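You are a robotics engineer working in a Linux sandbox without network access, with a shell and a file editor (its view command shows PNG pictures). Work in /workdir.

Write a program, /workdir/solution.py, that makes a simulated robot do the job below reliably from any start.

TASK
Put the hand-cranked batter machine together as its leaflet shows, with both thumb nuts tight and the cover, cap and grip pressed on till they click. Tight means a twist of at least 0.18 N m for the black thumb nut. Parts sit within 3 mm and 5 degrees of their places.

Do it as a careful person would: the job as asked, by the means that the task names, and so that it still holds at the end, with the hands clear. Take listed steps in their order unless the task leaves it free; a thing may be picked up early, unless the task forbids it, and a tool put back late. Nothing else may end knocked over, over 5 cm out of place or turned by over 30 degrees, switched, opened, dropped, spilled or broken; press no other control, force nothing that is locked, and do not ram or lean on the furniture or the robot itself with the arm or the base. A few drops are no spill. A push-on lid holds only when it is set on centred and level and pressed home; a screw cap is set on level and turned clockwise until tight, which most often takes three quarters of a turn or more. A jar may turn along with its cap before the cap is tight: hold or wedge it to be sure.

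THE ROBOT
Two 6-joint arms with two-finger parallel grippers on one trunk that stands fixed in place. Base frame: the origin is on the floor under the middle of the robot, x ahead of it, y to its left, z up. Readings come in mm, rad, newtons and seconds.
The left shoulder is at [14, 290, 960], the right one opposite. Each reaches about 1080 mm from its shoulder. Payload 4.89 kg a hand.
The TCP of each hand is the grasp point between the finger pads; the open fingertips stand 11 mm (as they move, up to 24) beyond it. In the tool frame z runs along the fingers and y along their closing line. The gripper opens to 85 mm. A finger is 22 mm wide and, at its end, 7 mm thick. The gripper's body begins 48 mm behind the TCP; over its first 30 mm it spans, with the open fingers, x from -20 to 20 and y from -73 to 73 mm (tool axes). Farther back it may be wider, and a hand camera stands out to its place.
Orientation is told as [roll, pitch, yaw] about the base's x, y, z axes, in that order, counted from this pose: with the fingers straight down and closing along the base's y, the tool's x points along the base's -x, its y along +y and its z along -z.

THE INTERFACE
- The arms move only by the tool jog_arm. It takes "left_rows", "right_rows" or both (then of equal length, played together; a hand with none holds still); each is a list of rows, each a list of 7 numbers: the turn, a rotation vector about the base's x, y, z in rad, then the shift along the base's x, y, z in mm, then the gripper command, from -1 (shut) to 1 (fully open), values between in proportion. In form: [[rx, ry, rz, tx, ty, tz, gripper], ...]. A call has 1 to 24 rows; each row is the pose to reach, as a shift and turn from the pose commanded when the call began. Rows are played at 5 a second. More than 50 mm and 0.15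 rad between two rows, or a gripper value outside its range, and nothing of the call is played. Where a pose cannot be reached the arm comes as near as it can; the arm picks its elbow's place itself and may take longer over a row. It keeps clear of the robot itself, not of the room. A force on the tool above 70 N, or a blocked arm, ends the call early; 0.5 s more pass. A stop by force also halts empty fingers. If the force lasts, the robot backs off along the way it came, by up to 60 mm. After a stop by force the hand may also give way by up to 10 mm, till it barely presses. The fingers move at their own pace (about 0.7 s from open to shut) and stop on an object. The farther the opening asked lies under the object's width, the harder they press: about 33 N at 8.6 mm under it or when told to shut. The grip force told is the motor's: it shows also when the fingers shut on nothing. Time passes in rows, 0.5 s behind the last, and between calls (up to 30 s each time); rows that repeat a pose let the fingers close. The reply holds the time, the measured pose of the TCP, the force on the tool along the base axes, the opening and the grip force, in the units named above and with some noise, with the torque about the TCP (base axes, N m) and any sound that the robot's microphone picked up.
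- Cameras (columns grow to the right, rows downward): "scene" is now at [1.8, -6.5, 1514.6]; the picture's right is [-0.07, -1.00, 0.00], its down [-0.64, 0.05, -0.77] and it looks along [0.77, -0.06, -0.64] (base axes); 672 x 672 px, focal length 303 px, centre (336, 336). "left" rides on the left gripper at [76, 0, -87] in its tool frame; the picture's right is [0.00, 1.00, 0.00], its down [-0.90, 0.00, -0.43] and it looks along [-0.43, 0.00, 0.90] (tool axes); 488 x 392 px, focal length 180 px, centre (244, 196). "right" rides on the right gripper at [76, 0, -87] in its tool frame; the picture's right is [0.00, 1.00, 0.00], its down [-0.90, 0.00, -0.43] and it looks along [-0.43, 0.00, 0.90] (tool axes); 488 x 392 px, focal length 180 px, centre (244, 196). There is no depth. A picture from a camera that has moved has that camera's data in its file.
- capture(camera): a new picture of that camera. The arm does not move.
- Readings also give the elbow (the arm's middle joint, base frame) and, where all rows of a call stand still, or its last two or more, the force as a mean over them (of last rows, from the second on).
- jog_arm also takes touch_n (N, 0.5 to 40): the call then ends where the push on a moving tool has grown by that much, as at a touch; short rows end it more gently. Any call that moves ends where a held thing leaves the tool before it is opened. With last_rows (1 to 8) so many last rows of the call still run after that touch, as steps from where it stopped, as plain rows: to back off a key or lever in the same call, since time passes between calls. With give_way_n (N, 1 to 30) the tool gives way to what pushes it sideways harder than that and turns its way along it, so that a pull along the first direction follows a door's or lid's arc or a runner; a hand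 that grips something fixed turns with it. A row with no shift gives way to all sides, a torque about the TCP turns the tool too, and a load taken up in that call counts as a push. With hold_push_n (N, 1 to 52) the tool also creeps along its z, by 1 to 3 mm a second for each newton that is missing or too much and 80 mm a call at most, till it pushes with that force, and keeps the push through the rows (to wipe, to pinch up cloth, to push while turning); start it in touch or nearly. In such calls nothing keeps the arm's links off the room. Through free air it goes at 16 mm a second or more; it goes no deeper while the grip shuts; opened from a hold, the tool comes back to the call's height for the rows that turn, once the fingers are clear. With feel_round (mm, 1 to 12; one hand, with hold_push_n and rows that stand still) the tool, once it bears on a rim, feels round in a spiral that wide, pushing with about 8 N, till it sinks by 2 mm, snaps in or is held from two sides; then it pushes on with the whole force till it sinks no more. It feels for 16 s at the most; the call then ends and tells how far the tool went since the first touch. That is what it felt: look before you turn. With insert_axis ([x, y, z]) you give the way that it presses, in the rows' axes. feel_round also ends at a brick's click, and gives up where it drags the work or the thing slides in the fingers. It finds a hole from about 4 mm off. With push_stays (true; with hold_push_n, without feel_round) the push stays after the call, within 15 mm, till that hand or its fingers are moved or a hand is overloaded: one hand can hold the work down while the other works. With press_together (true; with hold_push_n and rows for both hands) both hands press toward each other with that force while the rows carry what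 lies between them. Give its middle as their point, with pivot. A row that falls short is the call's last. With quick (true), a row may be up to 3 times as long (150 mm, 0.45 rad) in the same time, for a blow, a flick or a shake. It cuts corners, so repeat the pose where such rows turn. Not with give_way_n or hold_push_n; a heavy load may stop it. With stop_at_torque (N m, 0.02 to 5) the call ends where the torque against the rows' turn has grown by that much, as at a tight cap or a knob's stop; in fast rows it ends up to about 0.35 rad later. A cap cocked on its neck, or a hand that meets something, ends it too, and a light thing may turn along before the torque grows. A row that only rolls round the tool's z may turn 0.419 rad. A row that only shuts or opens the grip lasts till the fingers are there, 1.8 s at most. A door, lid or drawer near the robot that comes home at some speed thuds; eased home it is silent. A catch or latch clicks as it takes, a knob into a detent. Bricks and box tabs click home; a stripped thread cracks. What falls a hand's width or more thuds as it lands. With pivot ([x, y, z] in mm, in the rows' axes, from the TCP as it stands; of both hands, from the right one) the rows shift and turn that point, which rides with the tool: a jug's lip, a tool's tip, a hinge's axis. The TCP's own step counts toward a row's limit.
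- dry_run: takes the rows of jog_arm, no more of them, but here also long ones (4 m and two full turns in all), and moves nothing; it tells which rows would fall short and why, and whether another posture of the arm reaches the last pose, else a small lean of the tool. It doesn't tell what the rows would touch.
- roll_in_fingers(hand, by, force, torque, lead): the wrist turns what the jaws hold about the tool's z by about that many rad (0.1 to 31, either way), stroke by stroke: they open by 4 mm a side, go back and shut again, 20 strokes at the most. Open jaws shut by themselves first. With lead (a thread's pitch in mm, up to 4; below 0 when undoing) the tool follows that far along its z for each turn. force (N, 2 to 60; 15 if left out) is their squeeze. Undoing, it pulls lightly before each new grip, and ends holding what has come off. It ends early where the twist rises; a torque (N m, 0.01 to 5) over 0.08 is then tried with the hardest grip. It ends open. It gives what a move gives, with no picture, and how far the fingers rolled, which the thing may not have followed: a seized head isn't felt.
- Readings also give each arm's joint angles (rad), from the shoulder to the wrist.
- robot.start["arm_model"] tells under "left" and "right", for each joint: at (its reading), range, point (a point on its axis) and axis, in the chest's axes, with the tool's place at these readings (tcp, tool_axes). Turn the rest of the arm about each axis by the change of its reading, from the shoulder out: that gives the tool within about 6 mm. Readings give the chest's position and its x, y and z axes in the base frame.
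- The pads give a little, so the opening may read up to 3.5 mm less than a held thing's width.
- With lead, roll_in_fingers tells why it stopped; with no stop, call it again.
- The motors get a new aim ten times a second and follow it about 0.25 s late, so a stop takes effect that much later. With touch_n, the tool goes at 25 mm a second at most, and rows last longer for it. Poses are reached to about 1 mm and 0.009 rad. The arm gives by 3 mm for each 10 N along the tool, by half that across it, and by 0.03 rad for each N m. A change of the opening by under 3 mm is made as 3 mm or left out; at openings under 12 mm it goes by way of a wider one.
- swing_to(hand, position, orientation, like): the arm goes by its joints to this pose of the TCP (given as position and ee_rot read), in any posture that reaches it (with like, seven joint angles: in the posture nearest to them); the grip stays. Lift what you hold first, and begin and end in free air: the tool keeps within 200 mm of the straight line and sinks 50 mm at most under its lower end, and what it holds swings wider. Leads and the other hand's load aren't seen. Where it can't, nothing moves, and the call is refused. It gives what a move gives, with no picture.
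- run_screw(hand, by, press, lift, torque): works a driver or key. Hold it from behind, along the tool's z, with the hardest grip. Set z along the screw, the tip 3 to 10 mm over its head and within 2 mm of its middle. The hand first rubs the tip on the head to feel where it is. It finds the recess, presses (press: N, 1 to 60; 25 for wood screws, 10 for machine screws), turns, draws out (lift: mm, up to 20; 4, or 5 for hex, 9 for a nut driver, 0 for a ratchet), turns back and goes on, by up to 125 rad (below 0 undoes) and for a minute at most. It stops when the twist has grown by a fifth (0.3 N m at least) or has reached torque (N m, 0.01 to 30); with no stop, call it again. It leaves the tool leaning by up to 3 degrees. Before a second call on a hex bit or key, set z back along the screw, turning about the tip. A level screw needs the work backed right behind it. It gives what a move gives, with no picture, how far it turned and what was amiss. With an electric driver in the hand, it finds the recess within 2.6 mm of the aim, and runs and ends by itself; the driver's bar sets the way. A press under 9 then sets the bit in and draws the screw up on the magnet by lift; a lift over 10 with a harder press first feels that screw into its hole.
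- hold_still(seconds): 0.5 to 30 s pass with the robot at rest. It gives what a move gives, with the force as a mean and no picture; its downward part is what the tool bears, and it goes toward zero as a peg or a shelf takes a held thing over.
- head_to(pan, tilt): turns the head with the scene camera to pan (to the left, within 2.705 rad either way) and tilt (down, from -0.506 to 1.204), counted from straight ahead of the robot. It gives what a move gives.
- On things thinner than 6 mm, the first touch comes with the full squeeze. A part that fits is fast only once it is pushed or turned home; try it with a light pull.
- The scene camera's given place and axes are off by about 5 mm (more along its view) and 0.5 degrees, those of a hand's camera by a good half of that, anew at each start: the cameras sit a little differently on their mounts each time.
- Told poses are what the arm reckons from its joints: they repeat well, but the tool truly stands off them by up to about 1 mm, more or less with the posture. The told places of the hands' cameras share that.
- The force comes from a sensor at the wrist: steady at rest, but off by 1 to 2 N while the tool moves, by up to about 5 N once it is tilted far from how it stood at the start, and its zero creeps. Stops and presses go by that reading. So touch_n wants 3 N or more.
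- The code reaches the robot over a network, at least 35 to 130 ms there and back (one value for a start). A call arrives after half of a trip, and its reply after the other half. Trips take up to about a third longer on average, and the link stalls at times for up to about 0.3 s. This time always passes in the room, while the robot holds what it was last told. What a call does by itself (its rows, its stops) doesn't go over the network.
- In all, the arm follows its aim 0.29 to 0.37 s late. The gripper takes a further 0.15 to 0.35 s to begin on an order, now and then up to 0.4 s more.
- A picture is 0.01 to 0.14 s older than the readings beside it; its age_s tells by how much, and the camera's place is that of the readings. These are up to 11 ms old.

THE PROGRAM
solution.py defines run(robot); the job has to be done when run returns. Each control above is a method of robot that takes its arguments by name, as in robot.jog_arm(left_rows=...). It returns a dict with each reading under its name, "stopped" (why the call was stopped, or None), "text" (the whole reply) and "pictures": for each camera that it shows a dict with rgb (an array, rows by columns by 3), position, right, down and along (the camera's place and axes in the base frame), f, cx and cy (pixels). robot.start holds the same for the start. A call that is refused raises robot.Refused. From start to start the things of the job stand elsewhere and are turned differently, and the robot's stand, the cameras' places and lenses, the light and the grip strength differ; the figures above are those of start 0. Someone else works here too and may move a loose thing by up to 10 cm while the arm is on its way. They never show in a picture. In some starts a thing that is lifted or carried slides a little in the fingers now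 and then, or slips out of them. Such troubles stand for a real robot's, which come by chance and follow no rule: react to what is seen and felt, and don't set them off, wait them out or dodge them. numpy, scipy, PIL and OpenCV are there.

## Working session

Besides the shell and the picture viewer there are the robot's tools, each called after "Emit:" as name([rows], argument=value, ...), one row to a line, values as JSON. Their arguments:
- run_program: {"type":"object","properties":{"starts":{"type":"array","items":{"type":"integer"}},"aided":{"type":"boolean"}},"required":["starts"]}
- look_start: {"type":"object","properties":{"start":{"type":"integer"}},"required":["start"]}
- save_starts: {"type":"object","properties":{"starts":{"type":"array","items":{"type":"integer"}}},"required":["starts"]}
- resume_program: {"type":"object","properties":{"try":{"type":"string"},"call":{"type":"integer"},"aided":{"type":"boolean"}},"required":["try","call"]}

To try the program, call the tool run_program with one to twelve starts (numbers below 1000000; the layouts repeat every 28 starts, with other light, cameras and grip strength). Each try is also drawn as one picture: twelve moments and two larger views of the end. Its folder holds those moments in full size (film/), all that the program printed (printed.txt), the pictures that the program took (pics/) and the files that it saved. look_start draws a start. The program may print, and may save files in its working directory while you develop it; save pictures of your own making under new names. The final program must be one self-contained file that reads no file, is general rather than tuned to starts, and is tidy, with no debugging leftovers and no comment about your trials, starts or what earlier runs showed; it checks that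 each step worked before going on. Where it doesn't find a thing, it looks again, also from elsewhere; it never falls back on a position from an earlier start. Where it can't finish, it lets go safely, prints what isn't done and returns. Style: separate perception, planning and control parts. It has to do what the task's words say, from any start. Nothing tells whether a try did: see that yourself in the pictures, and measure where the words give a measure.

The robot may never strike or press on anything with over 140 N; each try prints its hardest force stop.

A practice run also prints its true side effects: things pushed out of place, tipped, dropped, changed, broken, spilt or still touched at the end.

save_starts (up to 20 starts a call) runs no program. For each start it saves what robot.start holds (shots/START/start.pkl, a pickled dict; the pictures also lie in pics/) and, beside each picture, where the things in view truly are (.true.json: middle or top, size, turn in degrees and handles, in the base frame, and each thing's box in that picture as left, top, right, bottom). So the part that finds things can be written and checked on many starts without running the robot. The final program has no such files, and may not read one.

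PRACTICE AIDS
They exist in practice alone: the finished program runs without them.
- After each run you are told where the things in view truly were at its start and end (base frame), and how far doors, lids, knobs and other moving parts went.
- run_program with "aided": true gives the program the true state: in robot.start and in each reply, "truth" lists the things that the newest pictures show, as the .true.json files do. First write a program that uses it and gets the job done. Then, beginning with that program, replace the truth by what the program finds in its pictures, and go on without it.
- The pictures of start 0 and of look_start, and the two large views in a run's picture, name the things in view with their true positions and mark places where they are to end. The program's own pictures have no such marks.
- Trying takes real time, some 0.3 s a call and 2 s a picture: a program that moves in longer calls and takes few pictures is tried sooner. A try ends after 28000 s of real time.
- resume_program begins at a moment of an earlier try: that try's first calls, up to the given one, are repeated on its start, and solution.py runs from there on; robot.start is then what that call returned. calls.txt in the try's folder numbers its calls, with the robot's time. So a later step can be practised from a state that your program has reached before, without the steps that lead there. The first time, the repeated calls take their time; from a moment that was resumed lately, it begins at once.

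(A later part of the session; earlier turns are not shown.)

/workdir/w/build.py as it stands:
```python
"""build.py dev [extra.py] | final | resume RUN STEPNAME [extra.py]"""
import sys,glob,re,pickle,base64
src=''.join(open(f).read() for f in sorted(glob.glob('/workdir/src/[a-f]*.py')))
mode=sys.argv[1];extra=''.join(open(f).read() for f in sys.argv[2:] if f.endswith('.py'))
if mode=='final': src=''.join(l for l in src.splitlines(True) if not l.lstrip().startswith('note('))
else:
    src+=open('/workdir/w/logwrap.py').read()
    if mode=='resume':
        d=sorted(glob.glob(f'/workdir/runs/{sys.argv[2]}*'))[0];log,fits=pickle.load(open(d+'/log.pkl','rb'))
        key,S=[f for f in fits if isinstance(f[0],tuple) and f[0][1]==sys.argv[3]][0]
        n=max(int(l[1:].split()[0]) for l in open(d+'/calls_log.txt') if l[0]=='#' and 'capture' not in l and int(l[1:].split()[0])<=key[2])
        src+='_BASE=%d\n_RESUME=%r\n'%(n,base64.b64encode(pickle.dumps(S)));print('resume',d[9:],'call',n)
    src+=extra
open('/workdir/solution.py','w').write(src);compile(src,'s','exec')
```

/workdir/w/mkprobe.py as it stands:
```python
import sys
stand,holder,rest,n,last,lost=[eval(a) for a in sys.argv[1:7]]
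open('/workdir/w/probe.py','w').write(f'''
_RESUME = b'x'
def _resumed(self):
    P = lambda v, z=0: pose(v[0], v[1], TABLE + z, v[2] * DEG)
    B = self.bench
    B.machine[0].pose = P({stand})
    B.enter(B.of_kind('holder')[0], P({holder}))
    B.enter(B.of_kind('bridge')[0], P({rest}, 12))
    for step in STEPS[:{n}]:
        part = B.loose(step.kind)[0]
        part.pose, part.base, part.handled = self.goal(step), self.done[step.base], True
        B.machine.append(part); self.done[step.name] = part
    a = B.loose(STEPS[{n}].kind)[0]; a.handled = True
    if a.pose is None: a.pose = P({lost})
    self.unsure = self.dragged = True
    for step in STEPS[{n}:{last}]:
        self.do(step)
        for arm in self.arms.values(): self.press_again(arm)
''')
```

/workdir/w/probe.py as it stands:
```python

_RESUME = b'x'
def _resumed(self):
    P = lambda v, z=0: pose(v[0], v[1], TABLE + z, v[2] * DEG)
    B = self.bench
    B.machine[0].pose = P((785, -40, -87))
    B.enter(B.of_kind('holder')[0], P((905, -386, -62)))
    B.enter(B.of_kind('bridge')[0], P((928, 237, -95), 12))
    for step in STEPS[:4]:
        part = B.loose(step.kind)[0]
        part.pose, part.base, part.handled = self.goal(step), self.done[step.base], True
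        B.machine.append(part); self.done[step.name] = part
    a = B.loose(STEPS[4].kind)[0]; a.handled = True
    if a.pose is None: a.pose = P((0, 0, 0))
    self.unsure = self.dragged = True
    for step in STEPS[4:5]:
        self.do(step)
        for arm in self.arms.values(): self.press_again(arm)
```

```bash
cd /workdir && cat runs/040_start222/printed.txt | head; grep -v '^#' runs/040_start222/calls_log.txt | cut -c1-200 | head -40; cat runs/039_start222/printed.txt | head -20; sed -n 150,185p runs/039_start222/calls.txt | cut -c1-160
```

```text
Not done: right beater, left small gear, right small gear, large gear, cover, crank, cap, grip
   ==== STEP left beater
   leaflet 0.875
   machine 0.8 785.4 -41.0 864.0 yaw -87.0 tilt 0.0
   found holder | holder 904.2 -386.4 740.0 yaw -62.4 tilt 0.0 0.46 0.78
   found large gear | large  647.3 -337.8 740.0 yaw -10.8 tilt 0.0 0.32 0.56
   found small gear | small  722.6 -202.2 740.0 yaw -2.4 tilt 0.0 0.49 0.63
   found small gear | small  657.5 -256.4 740.0 yaw -3.4 tilt 0.0 0.44 0.65
   found grip | grip 647.2 -129.5 740.0 yaw 0.0 tilt 0.0 0.80 0.94 | grip 649.8 -130.3 756.0 yaw 0.0 tilt 0.0 0.75 0.40 | fallen 642.4 -124.5 740.0 yaw -54.0 tilt 0.0 0.34 0.30
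   found cap | cap 794.9 -256.4 740.0 yaw -0.0 tilt 0.0 0.74 0.97
   found cover | cover 761.6 -353.9 740.0 yaw -113.7 tilt 0.0 0.74 0.77
   found crank | crank 657.0 100.5 740.0 yaw -122.6 tilt 0.0 0.49 0.62
   found beater | fallen 876.7 -162.4 740.0 yaw 69.4 tilt 0.0 0.38 0.79
   plan fallen beater ('right', 21) 887.4 -133.8 769.5 yaw -110.6 tilt 30.0 room 6 cost 19.6 set 805.0 205.5 769.5 yaw -90.0 tilt 30.0
   sight beater 897.1 -106.4 751.0 yaw 69.5 tilt 84.6 q 0.73 moved 0.7
   gripped beater 897.1 -107.3 751.0 yaw 70.0 tilt 84.6 q 0.85 nominal 897.2 -106.9 751.0 yaw 70.4 tilt 84.6
   plan fallen beater ('left', 34) 805.0 270.5 767.4 yaw 90.0 tilt 47.0 room 45 cost 6.8 set 782.6 12.4 910.9 yaw -87.0 tilt 37.6
   sight beater 805.0 234.9 751.0 yaw 90.4 tilt 84.6 q 0.77 moved 0.1
   gripped beater 805.6 235.1 751.0 yaw 91.7 tilt 84.4 q 0.65 nominal 805.3 235.0 751.0 yaw 92.4 tilt 84.4
   carried beater 783.4 -0.6 994.3 yaw -86.9 tilt 0.3 -> 783.6 -1.2 994.9 yaw -86.9 tilt 0.6 n 391 from 159 to 162
     or beater 783.4 -0.6 994.3 yaw -86.9 tilt 0.3 -> 783.5 -2.9 993.6 yaw -86.9 tilt 2.2 n 391 from 159 to 212
   sight bridge 785.4 -40.2 864.0 yaw -86.9 tilt 0.0 q 0.79 moved 0.8
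   goal 783.3 0.3 874.0 yaw -86.9 tilt 0.0 tool 783.0 13.6 911.8 yaw -86.6 tilt 35.4
   gap [-0.6 -0.1 95. ]
   carried beater 783.7 -0.5 967.1 yaw -87.0 tilt 0.1 -> 783.7 0.7 965.8 yaw -87.2 tilt 0.4 n 393 from 206 to 234
     or beater 783.7 -0.5 967.1 yaw -87.0 tilt 0.1 -> 783.6 1.8 966.6 yaw -87.2 tilt 1.4 n 393 from 234 to 250
   gap [ 0.3 -0.9 93.4]
   carried beater 783.5 0.6 993.6 yaw -87.0 tilt 0.0 -> 783.3 1.2 992.3 yaw -87.1 tilt 0.0 n 393 from 193 to 220
     or beater 783.5 0.6 993.6 yaw -87.0 tilt 0.0 -> 783.5 1.1 993.3 yaw -87.2 tilt 3.8 n 393 from 220 to 237
   sight bridge 785.4 -40.4 864.0 yaw -86.9 tilt 0.0 q 0.80 moved 0.2
   goal 783.2 0.0 874.0 yaw -86.9 tilt 0.0 tool 782.9 15.4 910.6 yaw -86.4 tilt 39.6
   gap [ 0.1 -0.9  1.7]
   gap [ 0.1 -0.9  1.6]
   carried beater 783.5 -0.7 875.5 yaw -86.8 tilt 0.0 -> 783.5 -1.2 873.4 yaw -86.8 tilt 0.0 n 170 from 88 to 102
     or beater 783.5 -0.7 875.5 yaw -86.8 tilt 0.0 -> 783.5 -0.2 874.1 yaw -86.8 tilt 1.4 n 170 from 102 to 104
   gap [ 0.1 -0.9  1.6]
   seated beater 783.5 0.5 874.0 yaw -86.9 tilt 0.0 q 0.48 off 1.4 0.0
>> Not done: right beater, left small gear, right small gear, large gear, cover, crank, cap, grip
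   real time 169 cpu 39 rss 501
left beater: it slipped out of the fingers
left beater: it isn't where it was
left beater: no hand can get at it
left beater: no hand can get at it
left beater: no hand can get at it
left beater: no hand can get at it
Stopped: the left beater failed 6 times
Not done: left beater, right beater, left small gear, right small gear, large gear, cover, crank, cap, grip
150 392.9 s jog_arm
151 395.0 s jog_arm
152 396.6 s jog_arm
153 396.7 s capture
154 401.9 s jog_arm
155 406.5 s jog_arm
156 407.8 s jog_arm
157 409.4 s jog_arm
158 411.4 s jog_arm
159 412.9 s jog_arm
160 413.0 s capture
161 415.9 s jog_arm
162 416.1 s capture
163 419.7 s jog_arm
164 421.4 s jog_arm
165 422.9 s jog_arm
166 426.3 s jog_arm
167 426.4 s capture
168 429.3 s jog_arm
169 429.4 s capture
170 455.9 s jog_arm
171 457.6 s jog_arm
172 459.4 s jog_arm
173 462.3 s jog_arm
174 462.4 s capture
175 464.3 s jog_arm
176 465.9 s jog_arm
177 468.2 s jog_arm
178 468.4 s capture
179 471.2 s jog_arm
180 471.3 s capture
181 475.1 s jog_arm
182 479.1 s jog_arm
183 479.2 s capture
184 481.9 s jog_arm
185 482.1 s capture
```

```bash
cd /workdir && python w/mkprobe.py "(790,-27,-84)" "(902,-360,-112)" "(933,213,-92)" 10 13 "(658,107,0)" && python w/build.py dev w/probe.py && sed -n 400,426p runs/039_start224/calls.txt | cut -c1-160
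```

```text
400 977.5 s jog_arm
401 979.1 s jog_arm
402 983.0 s jog_arm
403 983.1 s capture
404 985.5 s jog_arm
405 986.8 s jog_arm
406 987.9 s jog_arm
407 988.0 s capture
408 989.0 s jog_arm
409 991.3 s jog_arm
410 993.3 s jog_arm
411 994.9 s jog_arm
412 996.4 s jog_arm
413 998.3 s jog_arm
414 1000.0 s jog_arm
415 1002.6 s jog_arm
416 1002.7 s capture
417 1005.6 s jog_arm
418 1005.7 s capture
419 1009.3 s jog_arm
420 1013.2 s jog_arm
421 1013.3 s capture
422 1016.1 s jog_arm
423 1016.2 s capture
424 1036.9 s jog_arm
425 1038.5 s jog_arm
426 1041.0 s jog_arm
```

Emit:
resume_program(try="039_start224", call=410)

```text
start 224: the program ran to its end; ended at 1458 s after 189 calls; force stops 0; side effects: none; picture: runs/041_start224/film.png
truly, at the start (base frame, mm): batter machine stand middle [790.0, -27.0, 813.0], turned -84.0 degrees; enamel batter bowl middle [708.0, 271.0, 786.0], turned -113.0 degrees; gear bridge middle [933.0, 213.0, 762.0], turned -92.0 degrees; paddle beater middle [917.0, -322.0, 809.0], turned -112.0 degrees; small gear middle [679.0, -235.0, 746.0], turned -64.0 degrees; paddle beater middle [887.0, -397.0, 809.0], turned -112.0 degrees; small gear middle [853.0, -212.0, 746.0], turned -83.0 degrees; large gear middle [645.0, -322.0, 764.0], turned -113.0 degrees; crank arm middle [658.0, 107.0, 755.0], turned -77.0 degrees; black thumb nut middle [649.0, 5.0, 748.0], turned -107.0 degrees; black thumb nut middle [670.0, -82.0, 748.0], turned -91.0 degrees; gear cover middle [758.0, -367.0, 754.0], turned -90.0 degrees; wooden crank grip middle [658.0, -161.0, 758.0], turned -108.0 degrees; beater holder middle [902.0, -360.0, 792.0], turned -112.0 degrees
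truly, at the end (base frame, mm): batter machine stand middle [790.0, -27.0, 813.0], turned -84.0 degrees; enamel batter bowl middle [789.0, -27.0, 802.0], turned -170.0 degrees; gear bridge middle [790.0, -27.0, 874.0], turned -83.0 degrees; paddle beater middle [786.0, 13.0, 839.0], turned -83.0 degrees; small gear middle [794.0, -68.0, 883.0], turned -84.0 degrees; paddle beater middle [794.0, -68.0, 839.0], turned -83.0 degrees; small gear middle [785.0, 13.0, 883.0], turned 97.0 degrees; large gear middle [790.0, -28.0, 899.0], turned -84.0 degrees; crank arm middle [792.0, -54.0, 918.0], turned -85.0 degrees; black thumb nut middle [801.0, -130.0, 882.0], turned -124.0 degrees; black thumb nut middle [779.0, 77.0, 882.0], turned -121.0 degrees; gear cover middle [790.0, -27.0, 888.0], turned -84.0 degrees; red hub cap middle [790.0, -28.0, 922.0], turned -174.0 degrees; wooden crank grip middle [795.0, -83.0, 930.0], turned -102.0 degrees
crank: the fingers didn't close on it as they should
crank: the fingers met something on their way down
crank: the fingers met something on their way down
The batter machine is together.
```

```bash
cd /workdir; grep -v '^#' runs/041_start224/calls_log.txt | cut -c1-200 | head -90
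```

```text
   ==== STEP crank
   leaflet 1.0
   machine 0.72 788.9 -27.7 864.0 yaw -83.3 tilt 0.0
   found holder | holder 901.0 -360.1 740.0 yaw -111.6 tilt 0.0 0.60 0.77
   found grip | grip 657.2 -161.8 740.0 yaw -0.0 tilt 0.0 0.74 0.85 | grip 659.1 -161.7 756.0 yaw 0.0 tilt 0.0 0.63 0.29 | fallen 657.6 -167.3 740.0 yaw -104.1 tilt 0.0 0.40 0.42
   found cap | cap 903.6 -98.1 740.0 yaw -0.0 tilt 0.0 0.68 0.86
   found crank | crank 675.3 70.4 740.0 yaw 55.6 tilt 0.0 0.36 0.40 | crank 675.1 73.7 756.0 yaw 55.9 tilt 0.0 0.32 0.29 | fallen 676.1 96.8 740.0 yaw -28.5 tilt 0.0 0.30 0.55 | other  674.0 92.0 740.
   found propped 674.1 68.2 740.3 yaw 54.9 tilt 8.5 0.47
   plan crank ('right', 32) 705.8 115.0 776.4 yaw 25.6 tilt 0.0 room 11 cost 7.1 set 795.2 -81.4 939.7 yaw -113.3 tilt 0.0
   sight crank 665.7 71.2 740.0 yaw 56.4 tilt 0.0 q 0.35 moved 9.7
   plan crank ('right', 29) 679.5 92.0 766.8 yaw 56.4 tilt 0.0 room 11 cost 3.7 set 791.8 -52.6 930.1 yaw -83.3 tilt 0.0
   sight crank 669.4 64.9 740.0 yaw 54.7 tilt 0.0 q 0.32 moved 7.3
   plan crank ('right', 32) 700.7 109.0 776.4 yaw -65.3 tilt 0.0 room 20 cost 6.0 set 795.2 -81.4 939.7 yaw 156.7 tilt 0.0
   sight crank 659.0 64.8 740.0 yaw 54.8 tilt 0.0 q 0.41 moved 10.5
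   plan crank ('right', 39) 673.4 85.2 766.8 yaw 54.8 tilt 0.0 room 9 cost 4.4 set 791.8 -52.6 930.1 yaw -83.3 tilt 0.0
   sight crank 670.0 65.1 740.0 yaw 54.4 tilt 0.0 q 0.42 moved 11.0
>> crank: the fingers didn't close on it as they should
   ==== STEP crank
   machine 0.72 788.8 -28.1 864.0 yaw -83.3 tilt 0.0
   found holder | holder 901.4 -360.4 740.0 yaw -111.5 tilt 0.0 0.61 0.73
   found grip | grip 657.5 -161.9 740.0 yaw -0.0 tilt 0.0 0.75 0.90 | grip 659.9 -161.0 756.0 yaw -0.0 tilt 0.0 0.62 0.37 | fallen 657.6 -163.0 740.0 yaw -123.9 tilt 0.0 0.37 0.33
   found cap | cap 903.9 -97.2 740.0 yaw 0.0 tilt 0.0 0.45 0.82
   found crank | crank 679.4 54.5 740.0 yaw 58.5 tilt 0.0 0.31 0.46 | crank 681.3 52.4 756.0 yaw 58.1 tilt 0.0 0.31 0.40 | fallen 683.9 84.7 740.0 yaw 144.2 tilt 0.0 0.33 0.62 | other  682.3 84.7 740.
   found propped 681.8 58.5 741.5 yaw 55.7 tilt 6.3 0.43
   plan crank ('right', 32) 707.6 100.5 776.4 yaw -61.5 tilt 0.0 room 12 cost 8.1 set 795.1 -81.7 939.7 yaw 156.7 tilt 0.0
   sight crank 676.6 55.4 740.0 yaw 59.8 tilt 0.0 q 0.40 moved 2.9
   plan crank ('right', 32) 703.8 102.0 776.4 yaw -60.2 tilt 0.0 room 16 cost 5.2 set 795.1 -81.7 939.7 yaw 156.7 tilt 0.0
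   sight crank 678.1 54.0 740.0 yaw 61.3 tilt 0.0 q 0.40 moved 2.1
>> crank: the fingers met something on their way down
   ==== STEP crank
   machine 0.73 789.0 -27.7 864.0 yaw -83.3 tilt 0.0
   found holder | holder 901.6 -360.2 740.0 yaw -111.5 tilt 0.0 0.58 0.75
   found grip | grip 657.4 -162.0 740.0 yaw -0.0 tilt 0.0 0.74 0.93 | grip 660.0 -161.0 756.0 yaw -0.0 tilt 0.0 0.55 0.40 | fallen 657.5 -163.0 740.0 yaw -123.2 tilt 0.0 0.39 0.30
   found cap | cap 904.4 -96.4 740.0 yaw 0.0 tilt 0.0 0.49 0.68
   found crank | crank 678.9 55.1 740.0 yaw 57.9 tilt 0.0 0.30 0.45 | crank 681.0 53.4 756.0 yaw 57.7 tilt 0.0 0.23 0.36 | fallen 684.0 84.3 740.0 yaw 144.0 tilt 0.0 0.32 0.64 | other  683.8 84.3 740.
   found propped 680.7 59.2 737.1 yaw 54.4 tilt 15.1 0.4
   plan crank ('right', 32) 707.6 100.9 776.4 yaw -62.1 tilt 0.0 room 12 cost 8.1 set 795.3 -81.3 939.7 yaw 156.7 tilt 0.0
   sight crank 671.0 59.3 740.0 yaw 56.3 tilt 0.0 q 0.41 moved 9.0
   plan crank ('right', 32) 700.9 104.3 776.4 yaw -63.7 tilt 0.0 room 16 cost 5.2 set 795.3 -81.3 939.7 yaw 156.7 tilt 0.0
   sight crank 672.6 62.0 740.0 yaw 55.8 tilt 0.0 q 0.45 moved 3.2
>> crank: the fingers met something on their way down
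   ==== STEP crank
   machine 0.75 788.9 -27.7 864.0 yaw -83.3 tilt 0.0
   found holder | holder 901.3 -360.1 740.0 yaw -111.7 tilt 0.0 0.60 0.74
   found grip | grip 657.5 -161.7 740.0 yaw -0.0 tilt 0.0 0.72 0.91 | grip 659.8 -161.1 756.0 yaw -0.0 tilt 0.0 0.63 0.42 | fallen 657.8 -162.9 740.0 yaw -123.7 tilt 0.0 0.38 0.34
   found cap | cap 905.1 -94.6 740.0 yaw -0.0 tilt 0.0 0.39 0.63
   found crank | crank 683.2 59.4 740.0 yaw 59.0 tilt 0.0 0.24 0.42 | crank 682.0 52.8 756.0 yaw 59.0 tilt 0.0 0.26 0.38 | fallen 684.2 84.8 740.0 yaw 144.0 tilt 0.0 0.33 0.61 | other  684.0 84.6 740.
   plan other way fallen crank ('left', 32) 669.8 61.5 768.8 yaw -35.9 tilt 38.0 room 12 cost 6.9 set 643.0 142.9 768.8 yaw -90.0 tilt 38.0
   sight crank 695.3 110.2 752.0 yaw -127.4 tilt 90.0 q 0.59 moved 1.4
   gripped crank 691.2 111.3 752.0 yaw -131.1 tilt 90.0 q 0.30 nominal 694.8 110.5 752.0 yaw -127.1 tilt 90.0
   plan other way fallen crank ('left', 32) 643.0 115.7 766.3 yaw -90.0 tilt 52.0 room 23 cost 5.5 set 639.5 113.2 773.8 yaw -18.2 tilt 38.0
   sight crank 700.4 150.5 752.0 yaw 178.8 tilt 90.0 q 0.56 moved 3.5
   gripped crank 699.4 149.8 752.0 yaw 178.5 tilt 89.7 q 0.57 nominal 699.7 150.3 752.0 yaw 178.9 tilt 89.7
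   plan crank ('right', 39) 663.5 135.9 766.8 yaw 75.0 tilt 0.0 room 45 cost 2.9 set 791.8 -52.5 930.1 yaw 96.7 tilt 0.0
   sight crank 670.6 160.8 740.0 yaw -104.1 tilt 0.0 q 0.83 moved 1.0
   gripped crank 670.0 160.9 740.0 yaw -103.7 tilt 0.2 q 0.82 nominal 670.0 160.6 740.0 yaw -103.8 tilt 0.2
   carried crank 788.2 -28.1 946.8 yaw -83.3 tilt 0.4 -> 788.2 -27.8 946.4 yaw -83.5 tilt 0.4 n 356 from 217 to 216
     or crank 788.2 -28.1 946.8 yaw -83.3 tilt 0.4 -> 788.0 -27.8 946.1 yaw -83.4 tilt 0.6 n 356 from 217 to 216
   sight bridge 789.1 -27.7 864.0 yaw -83.2 tilt 0.0 q 0.82 moved 0.2
   goal 789.1 -27.7 903.3 yaw -83.2 tilt 0.0 tool 792.1 -52.8 930.2 yaw 96.8 tilt 0.0
   gap [0.8 0.2 1. ]
   gap [0.3 0.3 1. ]
   carried crank 788.1 -27.8 904.1 yaw -82.9 tilt 0.6 -> 788.1 -27.5 903.7 yaw -83.1 tilt 0.6 n 321 from 137 to 137
     or crank 788.1 -27.8 904.1 yaw -82.9 tilt 0.6 -> 788.0 -27.6 903.3 yaw -83.0 tilt 0.6 n 321 from 137 to 138
   gap [0.3 0.3 1. ]
   seated crank 787.9 -23.6 903.3 yaw -83.2 tilt 0.0 q 0.44 off 4.0 0.0
   ==== STEP cap
   plan cap ('right', 33) 905.6 -96.7 769.2 yaw 105.0 tilt 10.0 room 12 cost 5.7 set 787.1 -28.8 943.7 yaw 21.8 tilt 10.0
   sight cap 903.3 -98.1 740.0 yaw -75.0 tilt 0.0 q 0.97 moved 3.9
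   bore 0.96
   plan cap ('right', 33) 903.9 -100.2 769.2 yaw 105.0 tilt 10.0 room 12 cost 5.0 set 787.1 -28.8 943.7 yaw 21.8 tilt 10.0
   sight cap 903.3 -98.2 740.0 yaw 105.0 tilt 0.0 q 0.94 moved 0.2
   bore 0.92
   gripped cap 902.1 -98.5 740.0 yaw 105.0 tilt 0.0 q 0.94 nominal 902.1 -98.4 740.0 yaw 105.0 tilt 0.0
   carried cap 788.6 -28.5 950.9 yaw 22.1 tilt 0.0 -> 788.7 -28.5 949.2 yaw 22.1 tilt 0.0 n 66 from 43 to 51
     or cap 788.6 -28.5 950.9 yaw 22.1 tilt 0.0 -> 789.6 -28.3 948.2 yaw 22.1 tilt 1.8 n 66 from 51 to 51
   sight bridge 789.6 -27.9 864.0 yaw -83.3 tilt 0.0 q 0.76 moved 0.6
   goal 789.6 -28.2 914.5 yaw 21.7 tilt 0.0 tool 787.5 -29.1 944.6 yaw 21.8 tilt 10.0
   gap [ 0.4  0.5 -1.4]
   press from 0.1
   seated cap 788.8 -27.7 914.5 yaw 21.7 tilt 0.0 q 1.00 off 1.2 0.0
   ==== STEP grip
   plan grip ('right', 49) 657.5 -161.7 778.9 yaw 15.0 tilt 0.0 room 50 cost -0.5 set 795.9 -81.5 951.2 yaw 21.7 tilt 0.0
   sight grip 657.4 -161.1 740.0 yaw 15.0 tilt 0.0 q 0.90 moved 0.6
   gripped grip 658.0 -160.4 740.0 yaw 15.3 tilt 0.6 q 0.69 nominal 656.9 -160.9 740.0 yaw 15.3 tilt 0.6
   carried grip 794.4 -81.6 959.8 yaw 21.8 tilt 0.0 -> 794.5 -81.6 958.2 yaw 21.8 tilt 0.0 n 110 from 44 to 49
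     or grip 794.4 -81.6 959.8 yaw 21.8 tilt 0.0 -> 794.8 -81.5 958.2 yaw 21.8 tilt 0.0 n 110 from 44 to 50
   sight bridge 789.0 -28.1 864.0 yaw -83.2 tilt 0.0 q 0.75 moved 0.6
   crank 789.0 -28.1 903.3 yaw -83.4 tilt 2.0 q 0.55
   goal 795.3 -82.0 910.4 yaw 21.6 tilt 2.0 tool 794.4 -84.0 948.6 yaw 21.6 tilt 2.0
```

View /workdir/runs/041_start224/film.png

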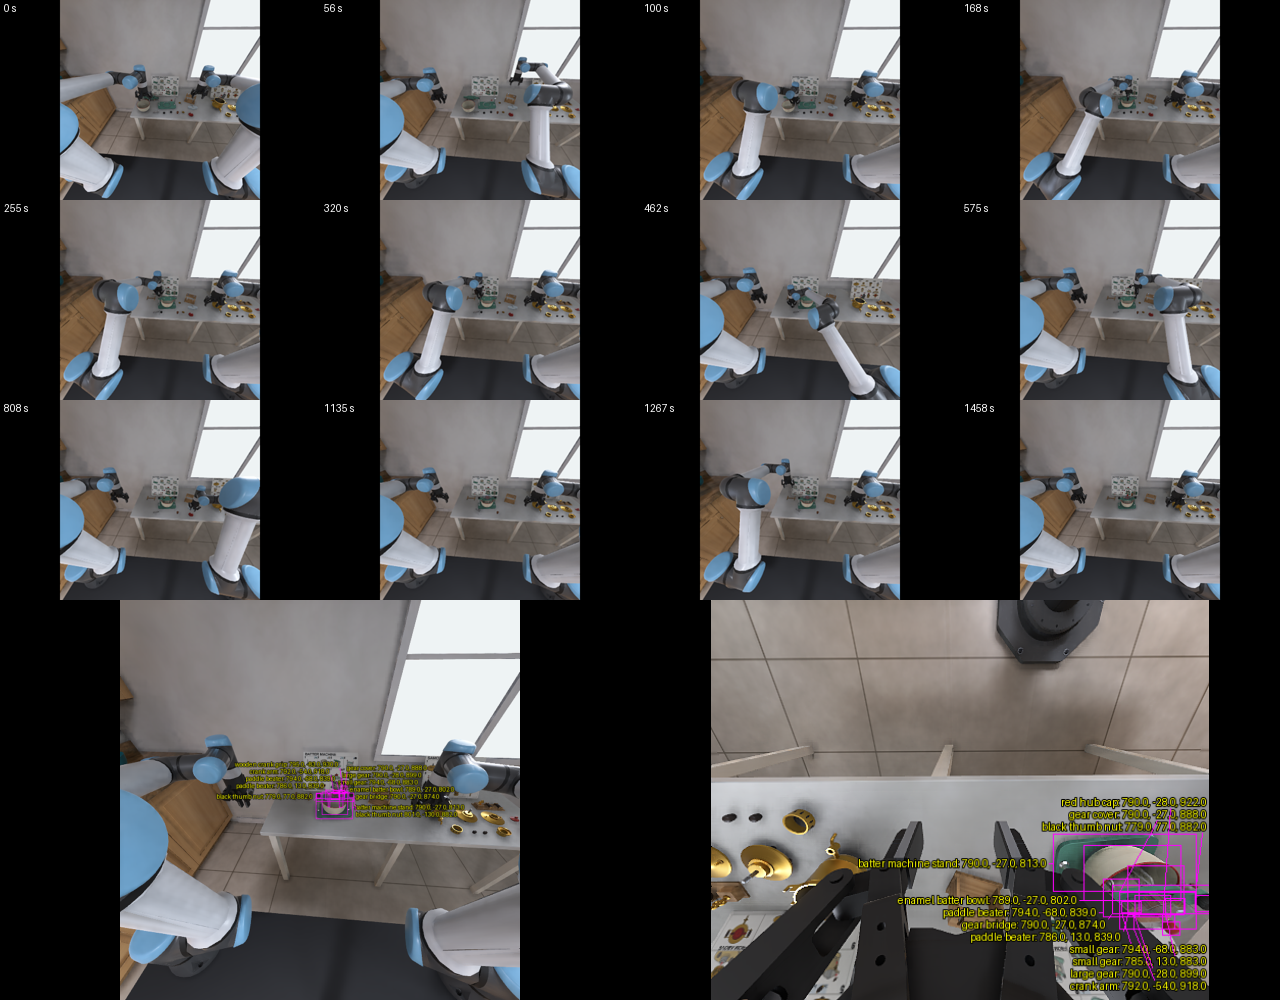

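```bash
cd /workdir; grep -v '^#' runs/041_start224/calls_log.txt | grep -E 'found (crank|propped)' ; grep -v '^#' runs/041_start224/calls_log.txt | tail -8; cat src/c_finding.py
```

```text
   found crank | crank 675.3 70.4 740.0 yaw 55.6 tilt 0.0 0.36 0.40 | crank 675.1 73.7 756.0 yaw 55.9 tilt 0.0 0.32 0.29 | fallen 676.1 96.8 740.0 yaw -28.5 tilt 0.0 0.30 0.55 | other  674.0 92.0 740.0 yaw -33.6 tilt 0.0 0.41 0.77
   found propped 674.1 68.2 740.3 yaw 54.9 tilt 8.5 0.47
   found crank | crank 679.4 54.5 740.0 yaw 58.5 tilt 0.0 0.31 0.46 | crank 681.3 52.4 756.0 yaw 58.1 tilt 0.0 0.31 0.40 | fallen 683.9 84.7 740.0 yaw 144.2 tilt 0.0 0.33 0.62 | other  682.3 84.7 740.0 yaw -35.7 tilt 0.0 0.44 0.75
   found propped 681.8 58.5 741.5 yaw 55.7 tilt 6.3 0.43
   found crank | crank 678.9 55.1 740.0 yaw 57.9 tilt 0.0 0.30 0.45 | crank 681.0 53.4 756.0 yaw 57.7 tilt 0.0 0.23 0.36 | fallen 684.0 84.3 740.0 yaw 144.0 tilt 0.0 0.32 0.64 | other  683.8 84.3 740.0 yaw -35.7 tilt 0.0 0.39 0.78
   found propped 680.7 59.2 737.1 yaw 54.4 tilt 15.1 0.4
   found crank | crank 683.2 59.4 740.0 yaw 59.0 tilt 0.0 0.24 0.42 | crank 682.0 52.8 756.0 yaw 59.0 tilt 0.0 0.26 0.38 | fallen 684.2 84.8 740.0 yaw 144.0 tilt 0.0 0.33 0.61 | other  684.0 84.6 740.0 yaw -35.9 tilt 0.0 0.41 0.75
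   sight bridge 789.0 -28.1 864.0 yaw -83.2 tilt 0.0 q 0.75 moved 0.6
   crank 789.0 -28.1 903.3 yaw -83.4 tilt 2.0 q 0.55
   goal 795.3 -82.0 910.4 yaw 21.6 tilt 2.0 tool 794.4 -84.0 948.6 yaw 21.6 tilt 2.0
   gap [0.2 0.3 0.3]
   press from 2.1
   seated grip 794.8 -82.1 910.4 yaw 21.6 tilt 2.0 q 0.80 off 0.6 0.0
>> The batter machine is together.
   real time 542 cpu 177 rss 522
# ======================================================================================
# Perception: finding the things on the table and keeping track of them
# ======================================================================================

# What each thing is spotted by: the height and colour of its widest face, and that face's period.
FACES = {"stand": (BASE_TOP, "green", 180), "bowl": (91, "cream", 0), "bridge": (PLATE, "green", 180),
         "holder": (HOLDER_TOP, "wood", 180), "large gear": (12, "red", 20), "small gear": (12, "gold", 40),
         "nut": (9, "black", 0), "grip": (22, "brown", 0), "cap": (7, "red", 0), "cover": (27, "clear", 180),
         "crank": (CRANK_TOP, "steel", 360)}
FALLEN_FACES = {"fallen beater": (5, "white", 360), "fallen grip": (12, "brown", 360),
                "fallen nut": (14, "black", 180), "fallen cap": (10, "red", 180),
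                "fallen small gear": (15, "gold", 180), **dict.fromkeys(CRANK_EDGES, (11, "steel", 360))}
GEAR_DISCS = {"small gear": 13.0, "large gear": 27.0}
FOUND, SEEN = 0.15, 0.3

# For shapes whose yaw is spotted only roughly: the span of the turns to try in degrees, and how many.
TURNS_TO_TRY = {"small gear": (40, 6), "large gear": (20, 6), "fallen beater": (30, 10), "fallen grip": (360, 40),
                "fallen nut": (180, 20), "fallen cap": (180, 20), **dict.fromkeys(CRANK_EDGES, (360, 2))}

# Red (1) and green (-1) spots of the leaflet's print: across the sheet, and up it.
LEAFLET_SPOTS = np.array([
    [-66, 18, 1], [-164, 22, 1], [150, 48, 1], [50, 76, 1], [-10, 88, 1], [50, 134, 1], [152, 146, 1], [-64, 48, 1],
    [-194, 24, -1], [70, 26, -1], [186, 34, -1], [116, 36, -1], [20, 38, -1], [116, 62, -1], [186, 62, -1],
    [-136, 110, -1], [-36, 110, -1], [166, 110, -1], [46, 112, -1], [-174, 118, -1]])


def ground_grid(cell, height):
    x, y = np.meshgrid(*(np.arange(low, high, cell) for low, high in WORK_AREA.T))
    return np.stack([x, y, np.full_like(x, height)], -1)


def along_outline(outline, step):
    """Points at even steps round a closed outline."""
    closed = np.r_[outline, outline[:1]]
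    lengths = np.r_[0, np.cumsum(np.linalg.norm(np.diff(closed, axis=0), axis=1))]
    stations = np.linspace(0, lengths[-1], max(4, int(lengths[-1] / step)), endpoint=False)
    return np.stack([np.interp(stations, lengths, column) for column in closed.T], -1)


def complex_slope(image):
    return (ndimage.gaussian_filter(image, (0.8, 0.8, 0), order=(0, 1, 0))
            + 1j * ndimage.gaussian_filter(image, (0.8, 0.8, 0), order=(1, 0, 0)))


def face_pattern(outlines, half):
    """Kernels for a face, given in cells: its area against its surround, and its edges' directions."""
    area = np.zeros((2 * half + 1, 2 * half + 1), np.float32)
    cv2.fillPoly(area, [np.round(outlines[0] + half).astype(np.int32)], 1)
    surround = cv2.dilate(area, np.ones((7, 7))) - cv2.dilate(area, np.ones((3, 3)))
    edges = np.zeros(area.shape, np.complex64)
    for outline in outlines:
        points = along_outline(outline, 0.5)
        tangents = unit(np.roll(points, -1, 0) - np.roll(points, 1, 0)) @ [1, 1j]
        cols, rows = np.round(points + half).astype(int).T
        np.add.at(edges, (rows, cols), -tangents ** 2)
    edges /= np.abs(edges).sum()
    return area / area.sum() - surround / surround.sum(), edges.real, edges.imag


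def spot(view, kind, foot, count=3):
    """The likeliest upright poses of a part anywhere in the view, each with a score up to 1."""
    height, colour, period = (FACES | FALLEN_FACES)[kind]
    outlines = min(SHAPES[kind], key=lambda piece: abs(piece[0] - height) - 0.1 * piece[2])[3]
    if kind in GEAR_DISCS:
        outlines, period = [arc(GEAR_DISCS[kind])], 0
    middle = (outlines[0].max(0) + outlines[0].min(0)) / 2
    radius = np.linalg.norm(outlines[0] - middle, axis=1).max()
    cell = 3.0 if radius > 50 else 2.0
    grid = ground_grid(cell, foot + height)
    pixels = view.project(grid)
    shown = view.shows(pixels)
    slope = complex_slope(sample(view.channels, pixels))
    edges = (slope ** 2).sum(2) / ((np.abs(slope) ** 2).sum(2) + 0.025 ** 2) * shown
    likeness = view.likeness(colour, pixels) * shown
    if kind == "fallen beater":
        likeness = ndimage.grey_closing(likeness, 8)
    layers = (0 * likeness, 2 * edges.real * likeness, 2 * edges.imag * likeness) if colour == "steel" \
        else (likeness, edges.real, edges.imag)
    yaws = -np.arange(0, max(period * DEG, 1e-6), 3 * cell / radius)
    scores = np.array([sum(cv2.filter2D(layer.astype(np.float32), -1, kernel, borderType=cv2.BORDER_CONSTANT)
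                           for layer, kernel in zip(layers, face_pattern(
                               [(line - middle) @ pose(yaw=yaw)[:2, :2].T / cell for line in outlines],
                               int(radius / cell) + 5))) for yaw in yaws]) / 2
    best = scores.max(0)
    rows, cols = np.nonzero((best == ndimage.maximum_filter(best, 2 * int(radius / cell) + 1)) & (best > 0.25))
    places = sorted(zip(best[rows, cols], rows, cols), reverse=True)[:count]
    return [(pose(*grid[row, col, :2], foot, yaws[scores[:, row, col].argmax()]) @ pose(*-middle), float(score))
            for score, row, col in places]


def upright(kind, height=0.0):
    """The spread of a fit that keeps a part upright."""
    return 5, 5, height, 0, 0, 0 if kind in (*ROUND, "beater") else 0.1


def locate(view, part, others, reach=5.0, yaws=(0.0,), spread=None):
    """A part's pose near where it is thought to be, and how sure the picture makes that (0 to 1)."""
    if part.shape() != part.kind:
        resting = RESTING[part.shape()]
        frame, quality = locate(view, Part(part.shape(), part.pose @ inverse(resting)), others, reach, yaws)
        return frame @ resting, quality
    frame, _ = search(view, part, others, reach, yaws)
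    frame, support = refine([view], part.at(frame), others, spread or upright(part.kind))
    edges = Edges(view, part.at(frame), others, most=200)
    return frame, support * min(1.0, 2 * edges.colouring(frame))


def trial_turns(shape):
    """The turns to try on a shape whose yaw is known only roughly."""
    span, count = TURNS_TO_TRY.get(shape, (0, 1))
    return (np.arange(count) - count // 2) * span / count * DEG


def align_square(view, gear):
    """Of the poses that leave a gear's teeth as they are, the one that also fits its square."""
    x, y = np.meshgrid(*[np.arange(-10, 10.1, 0.5)] * 2)
    height = HUB_TOP + 5 if gear.kind == "large gear" else FACES[gear.kind][0]
    patch = sample(view.channels, view.project(carry(gear.pose, np.stack([x, y, 0 * x + height], -1))))
    slope = complex_slope(patch)[np.hypot(x, y) < 7.5]
    angle = np.angle((slope ** 4 / (np.abs(slope) ** 3 + 1e-12)).sum()) / 4
    turns = np.arange(-4, 5) * FACES[gear.kind][2] * DEG
    note("square", round(angle / DEG, 1))
    frame = gear.pose @ pose(yaw=turns[np.argmin(np.abs(wrap(turns - angle, np.pi / 2)))])
    return frame @ pose(yaw=np.pi) if gear.kind == "large gear" and yaw_of(frame) > 0 else frame


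def shows_bore(view, part):
    """Whether a standing nut or cap has a dark hole where its closed top should be."""
    rings = np.insert([arc(2.5), arc(6.5)], 2, CORNERS[part.kind][:, 2].max(), axis=2)
    middle, around = sample(view.rgb[..., 0], view.project(carry(part.pose, rings)))
    note("bore %.2f" % (middle.min() / np.median(around)))
    return middle.min() < 0.55 * np.median(around)


def locate_gripped(view, part, others):
    """A part's pose once the fingers have shut on it, which squares flat sides up with the pads."""
    yaws = [yaw for yaw in trial_turns(part.shape()) if abs(yaw) < 0.5]
    if part.kind == "large gear":
        yaws = (0, np.pi / 2 if part.pose[0, 0] < 0 else -np.pi / 2)
    frame, _ = locate(view, part, others, 4.0, yaws)
    note("gripped", part.kind, fmt(frame), "q %.2f" % _, "nominal", fmt(part.pose))
    return align_square(view, part.at(frame)) if part.shape() == "small gear" else frame


def likeliest_slip(edges, frame, pivot, spread, count):
    """The best of so many random slips about the pivot: the part's pose after it, and its score."""
    draws = np.random.default_rng(0).normal(size=(count, 6))
    points, scores = carry(inverse(pivot), edges.points), []
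    for slips in np.split(draws * spread, count // 500):
        moved = np.einsum("nij,pj->pni", Rotation.from_rotvec(slips[:, 3:]).as_matrix(), points) + slips[:, :3]
        scores.append(np.tanh(edges.strength(edges.view.project(carry(frame @ pivot, moved))) / 0.06).sum(0))
    scores = np.concatenate(scores) - 1.5 * (draws ** 2).sum(1)
    slip = draws[scores.argmax()] * spread
    return frame @ pivot @ motion(slip[:3], slip[3:]) @ inverse(pivot), scores.max()


def locate_carried(view, part, others, width):
    """A held part's pose: the one that it had, unless the picture shows that it has slid or tipped."""
    pivot = inverse(part.pose) @ pose(*carry(view.tool, (0, 0, fingertip(width) - 6)), yaw_of(view.tool))
    droop = 0.08 if part.kind == "bowl" else 0.004
    firm, slid, tipped = np.array([(0.4, 0.3, 0.4, 0.004, 0.004, 0.004), (0.6, 0.3, 5, 0.004, 0.004, 0.004),
                                   (1.5, 0.4, 5, droop, 0.1, 0.004)])
    edges = Edges(view, part, others, most=400)
    if len(edges.points) < 15:
        return part.pose
    result, (_, best) = part.pose, likeliest_slip(edges, part.pose, pivot, firm, 1000)
    for spread, count, lead in ((slid, 2000, 8), (tipped, 15000, 10 if part.kind == "beater" else 22)):
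        frame, score = likeliest_slip(edges, part.pose, pivot, spread, count)
        note("carried" if lead == 8 else "  or", part.kind, fmt(part.pose), "->", fmt(frame), "n %d from %.0f to %.0f" % (len(edges.points), best, score))
        if score > best + lead:
            result, best = refine([view], part.at(frame), others, spread / 2, pivot, (5, 3, 2, 1.5))[0], score
    return result


class Find(NamedTuple):
    """A shape in a pose, with its score in the best view and the support that all views give it."""
    shape: Part
    score: float
    support: float


def find_shape(views, shape, foot):
    """The likeliest find of a shape at this height anywhere in the views, or None."""
    spots = [(score * unit(view.camera[:3, 3] - frame[:3, 3])[2], view, frame)
             for view in views for frame, score in spot(view, shape, foot)]
    best, found, reach = FOUND, None, 5.0
    if shape in CRANK_EDGES:    # a bare, slim bar: its own shadow and the rims of other things look much like it
        reach = 22.0
        spots = [(score, view, frame) for score, view, frame in spots
                 if view.shows(view.project(carry(frame, CORNERS[shape]))).mean() > 0.9]
    for score, view, frame in sorted(spots, key=lambda each: -each[0]):
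        if score > best:
            frame, quality = locate(view, Part(shape, frame), [], reach, trial_turns(shape))
            if score * quality > best:
                best, found = score * quality, Part(shape, frame)
    return found and Find(found, best, refine(views, found, [], upright(shape))[1])


def find_part(views, part):
    """A loose part's pose, or None; one that a hand has gone for may have fallen over, or onto something."""
    feet = (REST_TOP, 0.0) if part.kind == "bridge" else (0.0, BASE_TOP)
    ways = [(part.kind, feet[0], 1.15)]
    if part.handled or part.kind == "grip":
        ways += [(part.kind, feet[1], 1.0)]
        ways += [(shape, 0.0, 0.5 if shape in CRANK_EDGES else 1.0)
                 for shape in FALLEN_FACES if shape.endswith(part.kind)]
    finds = [(find.score * find.support * favour, find) for shape, foot, favour in ways
             if shape in FACES | FALLEN_FACES and (find := find_shape(views, shape, TABLE + foot))]
    note("found", part.kind, *("| %s %s %.2f %.2f" % (f.shape.kind[:6], fmt(f.shape.pose), f.score, f.support) for _, f in finds))
    if not finds:
        return None
    _, (shape, _, support) = max(finds, key=lambda each: each[0])
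    if part.handled and shape.kind == part.kind:
        propped, better = refine(views, shape, [], (5, 5, 5, 0.15, 0.15, 0.05), reaches=(5, 4, 3, 2, 1.5))
        note("found propped", fmt(propped), round(better, 2))
        if better > support + 0.2:
            return propped
    return shape.pose @ RESTING[shape.kind] if shape.kind == part.kind or support > 0.5 else None


def find_leaflet(views):
    """The pose of the middle of the leaflet's lower edge, or None."""
    across, up, sign = LEAFLET_SPOTS.T
    spots = np.c_[across, up * np.sin(LEAFLET_LEAN), up * np.cos(LEAFLET_LEAN)]
    places = ground_grid(6.0, TABLE).reshape(-1, 3)
    best = (0.3, None)
    for yaw in np.arange(-130, -49, 2) * DEG:
        points = places[:, None] + carry(pose(yaw=yaw), spots)
        total, count = 0.0, 0.0
        for view in views:
            pixels = view.project(points)
            shown = view.shows(pixels)
            total = total + np.clip(sample(view.channels[..., 1], pixels) * sign / 0.08, -1, 1) * shown
            count = count + shown
        agreement = total / np.maximum(count, 1)
        scores = np.minimum(agreement[:, sign > 0].mean(1), agreement[:, sign < 0].mean(1))
        if scores.max() > best[0]:
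            best = (scores.max(), pose(*places[scores.argmax()], yaw))
    note("leaflet", best[0])
    return best[1]


class Bench:
    """What is known of the things on the table."""

    def __init__(self):
        self.leaflet = Part("leaflet", None)
        self.parts = [self.leaflet] + [Part(kind, None) for kind in (*FACES, "nut", "small gear")]
        self.machine = self.of_kind("stand")

    def of_kind(self, kind):
        return [part for part in self.parts if part.kind == kind]

    def loose(self, kind):
        return [part for part in self.of_kind(kind) if part not in self.machine]

    def others(self, *left_out):
        return [part for part in self.parts if part.pose is not None and part not in left_out]

    def landmark(self):
        """The part that tells best where the machine stands."""
        return [part for part in self.machine if part.kind in ("stand", "bridge")][-1]

    def move(self, part, frame):
        """Notes a part's new pose, and those of its riders."""
        for rider in self.parts:
            if rider.base is part:
                self.move(rider, frame @ inverse(part.pose) @ rider.pose)
        part.pose = frame

    def move_machine(self, landmark_pose):
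        stand = self.machine[0]
        self.move(stand, landmark_pose @ inverse(self.landmark().pose) @ stand.pose)

    def sight(self, view, part, reach=8.0, yaws=(0.0,)):
        """Corrects a part's pose from a close view; tells whether it is there."""
        frame, quality = locate(view, part, self.others(part), reach, yaws)
        note("sight", part.kind, fmt(frame), "q %.2f moved %.1f" % (quality, distance(frame, part.pose)))
        if quality > SEEN and part is self.landmark():
            self.move_machine(frame)
        elif quality > SEEN:
            self.move(part, frame)
        return quality > SEEN

    def sight_machine(self, view, load):
        """Tells whether the machine is still there; a held bridge hides too much of it to correct its pose by."""
        mark = self.landmark()
        if load.kind == "bridge":
            return locate(view, mark, self.others(mark))[1] > SEEN
        return self.sight(view, mark)

    def sight_crank(self, view, crank):
        """Notes how far the crank has turned on its axle, from which it droops a little."""
        level = pose(*self.landmark().pose[:2, 3], crank.pose[2, 3], yaw_of(crank.pose))
        crank.pose, _ = locate(view, crank.at(level @ motion(turn=(0, CRANK_DROOP, 0))), self.others(crank), 0.0,
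                               np.arange(-30, 31, 1.5) * DEG, (0, 0, 0, 0, 0, 0.1))
        note("crank", fmt(crank.pose), "q %.2f" % _)

    def survey(self, views):
        """Finds the things anew, the large ones first; gives those that the views don't show."""
        if self.leaflet.pose is None:
            self.leaflet.pose = find_leaflet(views)
        if self.leaflet.pose is None:
            return list(self.parts)
        loose = [part for kind in FACES for part in sorted(self.loose(kind), key=lambda part: part.handled)]
        loose += [part for part in self.loose("beater") if part.handled]
        missing, hiding = [], [self.leaflet]
        for part in [self.landmark(), *loose]:
            for view, thing in itertools.product(views, hiding):
                view.mask_part(thing)
            laden = part in self.machine and len(self.machine) > 1
            frame = self.find_machine(views) if laden else find_part(views, part)
            if frame is None and part.base in (None, *self.machine, *missing):
                missing.append(part)
            hiding = self.enter(part, frame) if frame is not None else []
        return missing

    def find_machine(self, views):
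        """The pose of the landmark, which the parts on it partly hide; or None."""
        mark, best = self.landmark(), (SEEN, None)
        views = sorted(views, key=lambda view: distance(view.camera, mark.pose))[:2]
        spots = [frame for view in views for frame, _ in spot(view, mark.kind, mark.pose[2, 3])]
        for start in [mark.pose] + [frame for frame in spots if distance(frame, mark.pose) < 150]:
            start = min((start, start @ pose(yaw=np.pi)), key=lambda frame: angle_between(frame, mark.pose))
            rest = [part.at(start @ inverse(mark.pose) @ part.pose) for part in self.machine if part is not mark]
            frame, _ = search(views[0], mark.at(start), rest, 20.0, np.arange(-10, 11, 2) * DEG)
            frame, support = refine(views, mark.at(frame), rest, upright(mark.kind))
            best = max(best, (support, frame), key=lambda find: find[0])
        note("machine", round(best[0], 2), best[1] is not None and fmt(best[1]))
        return best[1]

    def enter(self, part, frame):
        """Notes a part that was found; gives it together with what belongs to it."""
        if part.pose is None:
            part.pose = frame
            if part.kind == "holder":
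                self.parts += [Part("beater", frame @ pose(x, 0, HOLDER_TOP), part) for x in (-SLOT_X, SLOT_X)]
            if part.kind == "bridge":
                self.parts.append(Part("rest", at_height(frame, TABLE)))
        if part in self.machine:
            self.move_machine(frame)
            return self.machine[1:] if part.kind == "bridge" else self.machine
        self.move(part, frame)
        part.base = None
        return [each for each in self.parts if part in (each, each.base)]
```

```bash
cd /workdir; cat w/t224b.py; echo ------; cat w/t224.py; echo -----; cat w/dev.py; nproc
```

```text
s=open('/workdir/w/t224.py').read();exec(s[:s.index('for run in')])
fs=[f for f in sorted(glob.glob('/workdir/runs/039_start224/pics/*.png')) if '000_' not in f]
mounts={s:max([find_mount(pic(f)) for f in fs[:4] if s in f],key=lambda m:m[1])[0] for s in SIDES}
V=lambda f:View(pic(f),mounts[side(f)],85)
K='other way fallen crank';ims=[]
views=[V(f) for f in fs[105:109]]
for v in views:
    p=Part(K,pose(678,94,740,-39*DEG));fr,q=locate(v,p,[],8.0)
    print(fmt(fr),round(q,2),[(fmt(f),round(s,2)) for f,s in spot(v,K,740,8) if distance(f,p.pose)<40])
    ims.append(np.array(overlay(v,p.at(fr),size=300)))
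print(refine(views,p.at(fr),[],upright(K))[1])
cv2.imwrite('/workdir/w/v224.png',np.hstack(ims)[...,::-1])
------
exec(open('/workdir/w/dev.py').read())
note=lambda *a: print(*a) if a[:2]==('found','crank') or a[0]=='plan' else None
fmt=lambda T:'%.0f %.0f %.0f y%.0f t%.0f'%(*T[:3,3],yaw_of(T)/DEG,tilt_of(T)/DEG)
def pic(f):
    p=json.load(open(f[:-3]+'json'));p['rgb']=cv2.imread(f)[...,::-1];return p
def side(f): return 'left' if 'left' in f else 'right'
for run in sys.argv[1:]:
    fs=[f for f in sorted(glob.glob(f'/workdir/runs/{run}/pics/*.png')) if '000_' not in f]
    mounts={s:max([find_mount(pic(f)) for f in fs[:4] if s in f],key=lambda m:m[1])[0] for s in SIDES}
    V=lambda f:View(pic(f),mounts[side(f)],85)
    p0=np.array(pic(fs[0])['position']);starts=[i for i,f in enumerate(fs) if np.linalg.norm(json.load(open(f[:-3]+'json'))['position']-p0)<5]
    B=Bench();c=B.of_kind('crank')[0];c.handled=True;print(run,starts)
    B.survey([V(f) for f in fs[:4]])
    for i in starts[-5:] if '224' in run else starts[-1:] if len(starts)>1 else []:
        views=[V(f) for f in fs[i:i+4]];st=B.machine[0]
        others=[B.leaflet,st,Part('bowl',st.pose@pose(z=16)),Part('bridge',st.pose@pose(z=124)),Part('cover',st.pose@pose(z=134)),Part('nut',st.pose@pose(104,0,134)),Part('nut',st.pose@pose(-104,0,134)),Part('large gear',st.pose@pose(0,0,134))]+B.of_kind('grip')+B.of_kind('cap')+B.of_kind('holder')+B.of_kind('rest')
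        for v in views:
            for o in others: v.mask_part(o)
        t=time.time();c.pose=find_part(views,c);print('  ->',c.shape(),carry(c.pose,(25.5,0,15)).round(1),'%.0fs'%(time.time()-t))
    if '224' in run:
        tools={s:rest_pose(s) for s in SIDES};d=plan_detour(others,tools,c,[st.pose@pose(z=163.3)]);print(len(d),Part('crank',d[0]).shape())
-----
import sys,glob,pickle,time,json,os
sys.path.insert(0,'/workdir/w')
from PIL import Image,ImageDraw
from vt import ld,tile
note=print
for _f in sorted(glob.glob('/workdir/src/[a-e]*.py')): exec(compile(open(_f).read(),_f,'exec'))
np.set_printoptions(precision=2,suppress=True,linewidth=170)
def overlay(view,part,others=(),size=480,label='',pad=8):
    e=Edges(view,part,others,most=3000);px=e.pixels(part.pose)
    if not len(px): px=np.array([[0,0],[487,391]])
    c=(px.min(0)+px.max(0))/2;h=(px.max(0)-px.min(0)).max()/2+pad;s=size/2/h
    M=np.array([[s,0,size/2-c[0]*s],[0,s,size/2-c[1]*s]])
    im=Image.fromarray(cv2.warpAffine((np.clip(view.rgb*.65,0,1)**.8*255).astype('u1'),M,(size,size),flags=cv2.INTER_CUBIC));d=ImageDraw.Draw(im)
    for p,k in zip(px,e.contrast.any(1)):
        x,y=M@[*p,1];d.point((round(x),round(y)),fill=(0,255,255) if k else (255,0,255))
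    d.text((2,2),label,fill=(255,255,0));return im
def fmt(T): return '%.2f %.2f %.2f yaw %.2f tilt %.2f'%(*T[:3,3],yaw_of(T)/DEG,tilt_of(T)/DEG)
def load(run):
    log,fits=pickle.load(open(sorted(glob.glob(f'/workdir/runs/{run}*'))[0]+'/log.pkl','rb'))
    for n,k,r in log:
        for p in r.get('pictures',{}).values(): p['rgb']=cv2.imdecode(p['rgb'],1)
    return log,fits
def shots(log):
    out=[];last=None
    for i,(n,k,r) in enumerate(log):
        if 'left_position' in r:last=r
        if n=='capture': c=k['camera'];out.append(dict(i=i,side=c,pic=r['pictures'][c],width=last.get(c+'_width'),truth=r.get('truth'),last=last))
    return out
KINDS={'batter machine stand':'stand','enamel batter bowl':'bowl','gear bridge':'bridge','paddle beater':'beater','small gear':'small gear','large gear':'large gear','crank arm':'crank','black thumb nut':'nut','gear cover':'cover','red hub cap':'cap','wooden crank grip':'grip','beater holder':'holder'}
def true_parts(things):
    out=[]
    for t in things:
        k=KINDS.get(t['name'])
        if not k:continue
        T=pose(*t['centre'][:2],t['foot_top_z'][0]+(92 if k=='beater' else 0),t['yaw']*DEG)@pose(-25.5 if k=='crank' else 0)
        if not any(p.kind==k and distance(p.pose,T)<3 for p in out):out.append(Part(k,T))
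    return out
def surveys(pat='runs/01[34]_*'):
    for d in sorted(glob.glob(pat)):
        S=shots(load(d[5:])[0]);things=sum((s['truth'] for s in S),[])
        M={s['side']:find_mount(s['pic'])[0] for s in S[:2]}
        yield d[9:],[View(s['pic'],M[s['side']],85) for s in S],true_parts(things),things
def moment(run,n,_c={}):
    """view, parts, arm state at capture n"""
    if run not in _c:_c[run]=load(run)
    log,fits=_c[run];S=dict(f for f in fits if not isinstance(f[0],tuple))[n];name,kw,r=log[n];side=kw['camera'];a=S['arms'][side]
    v=View(r['pictures'][side],max(a['mounts'],key=lambda m:m[1])[0],a['width'])
    return v,[Part(k,T) for k,T,b in S['parts']],a
2
```

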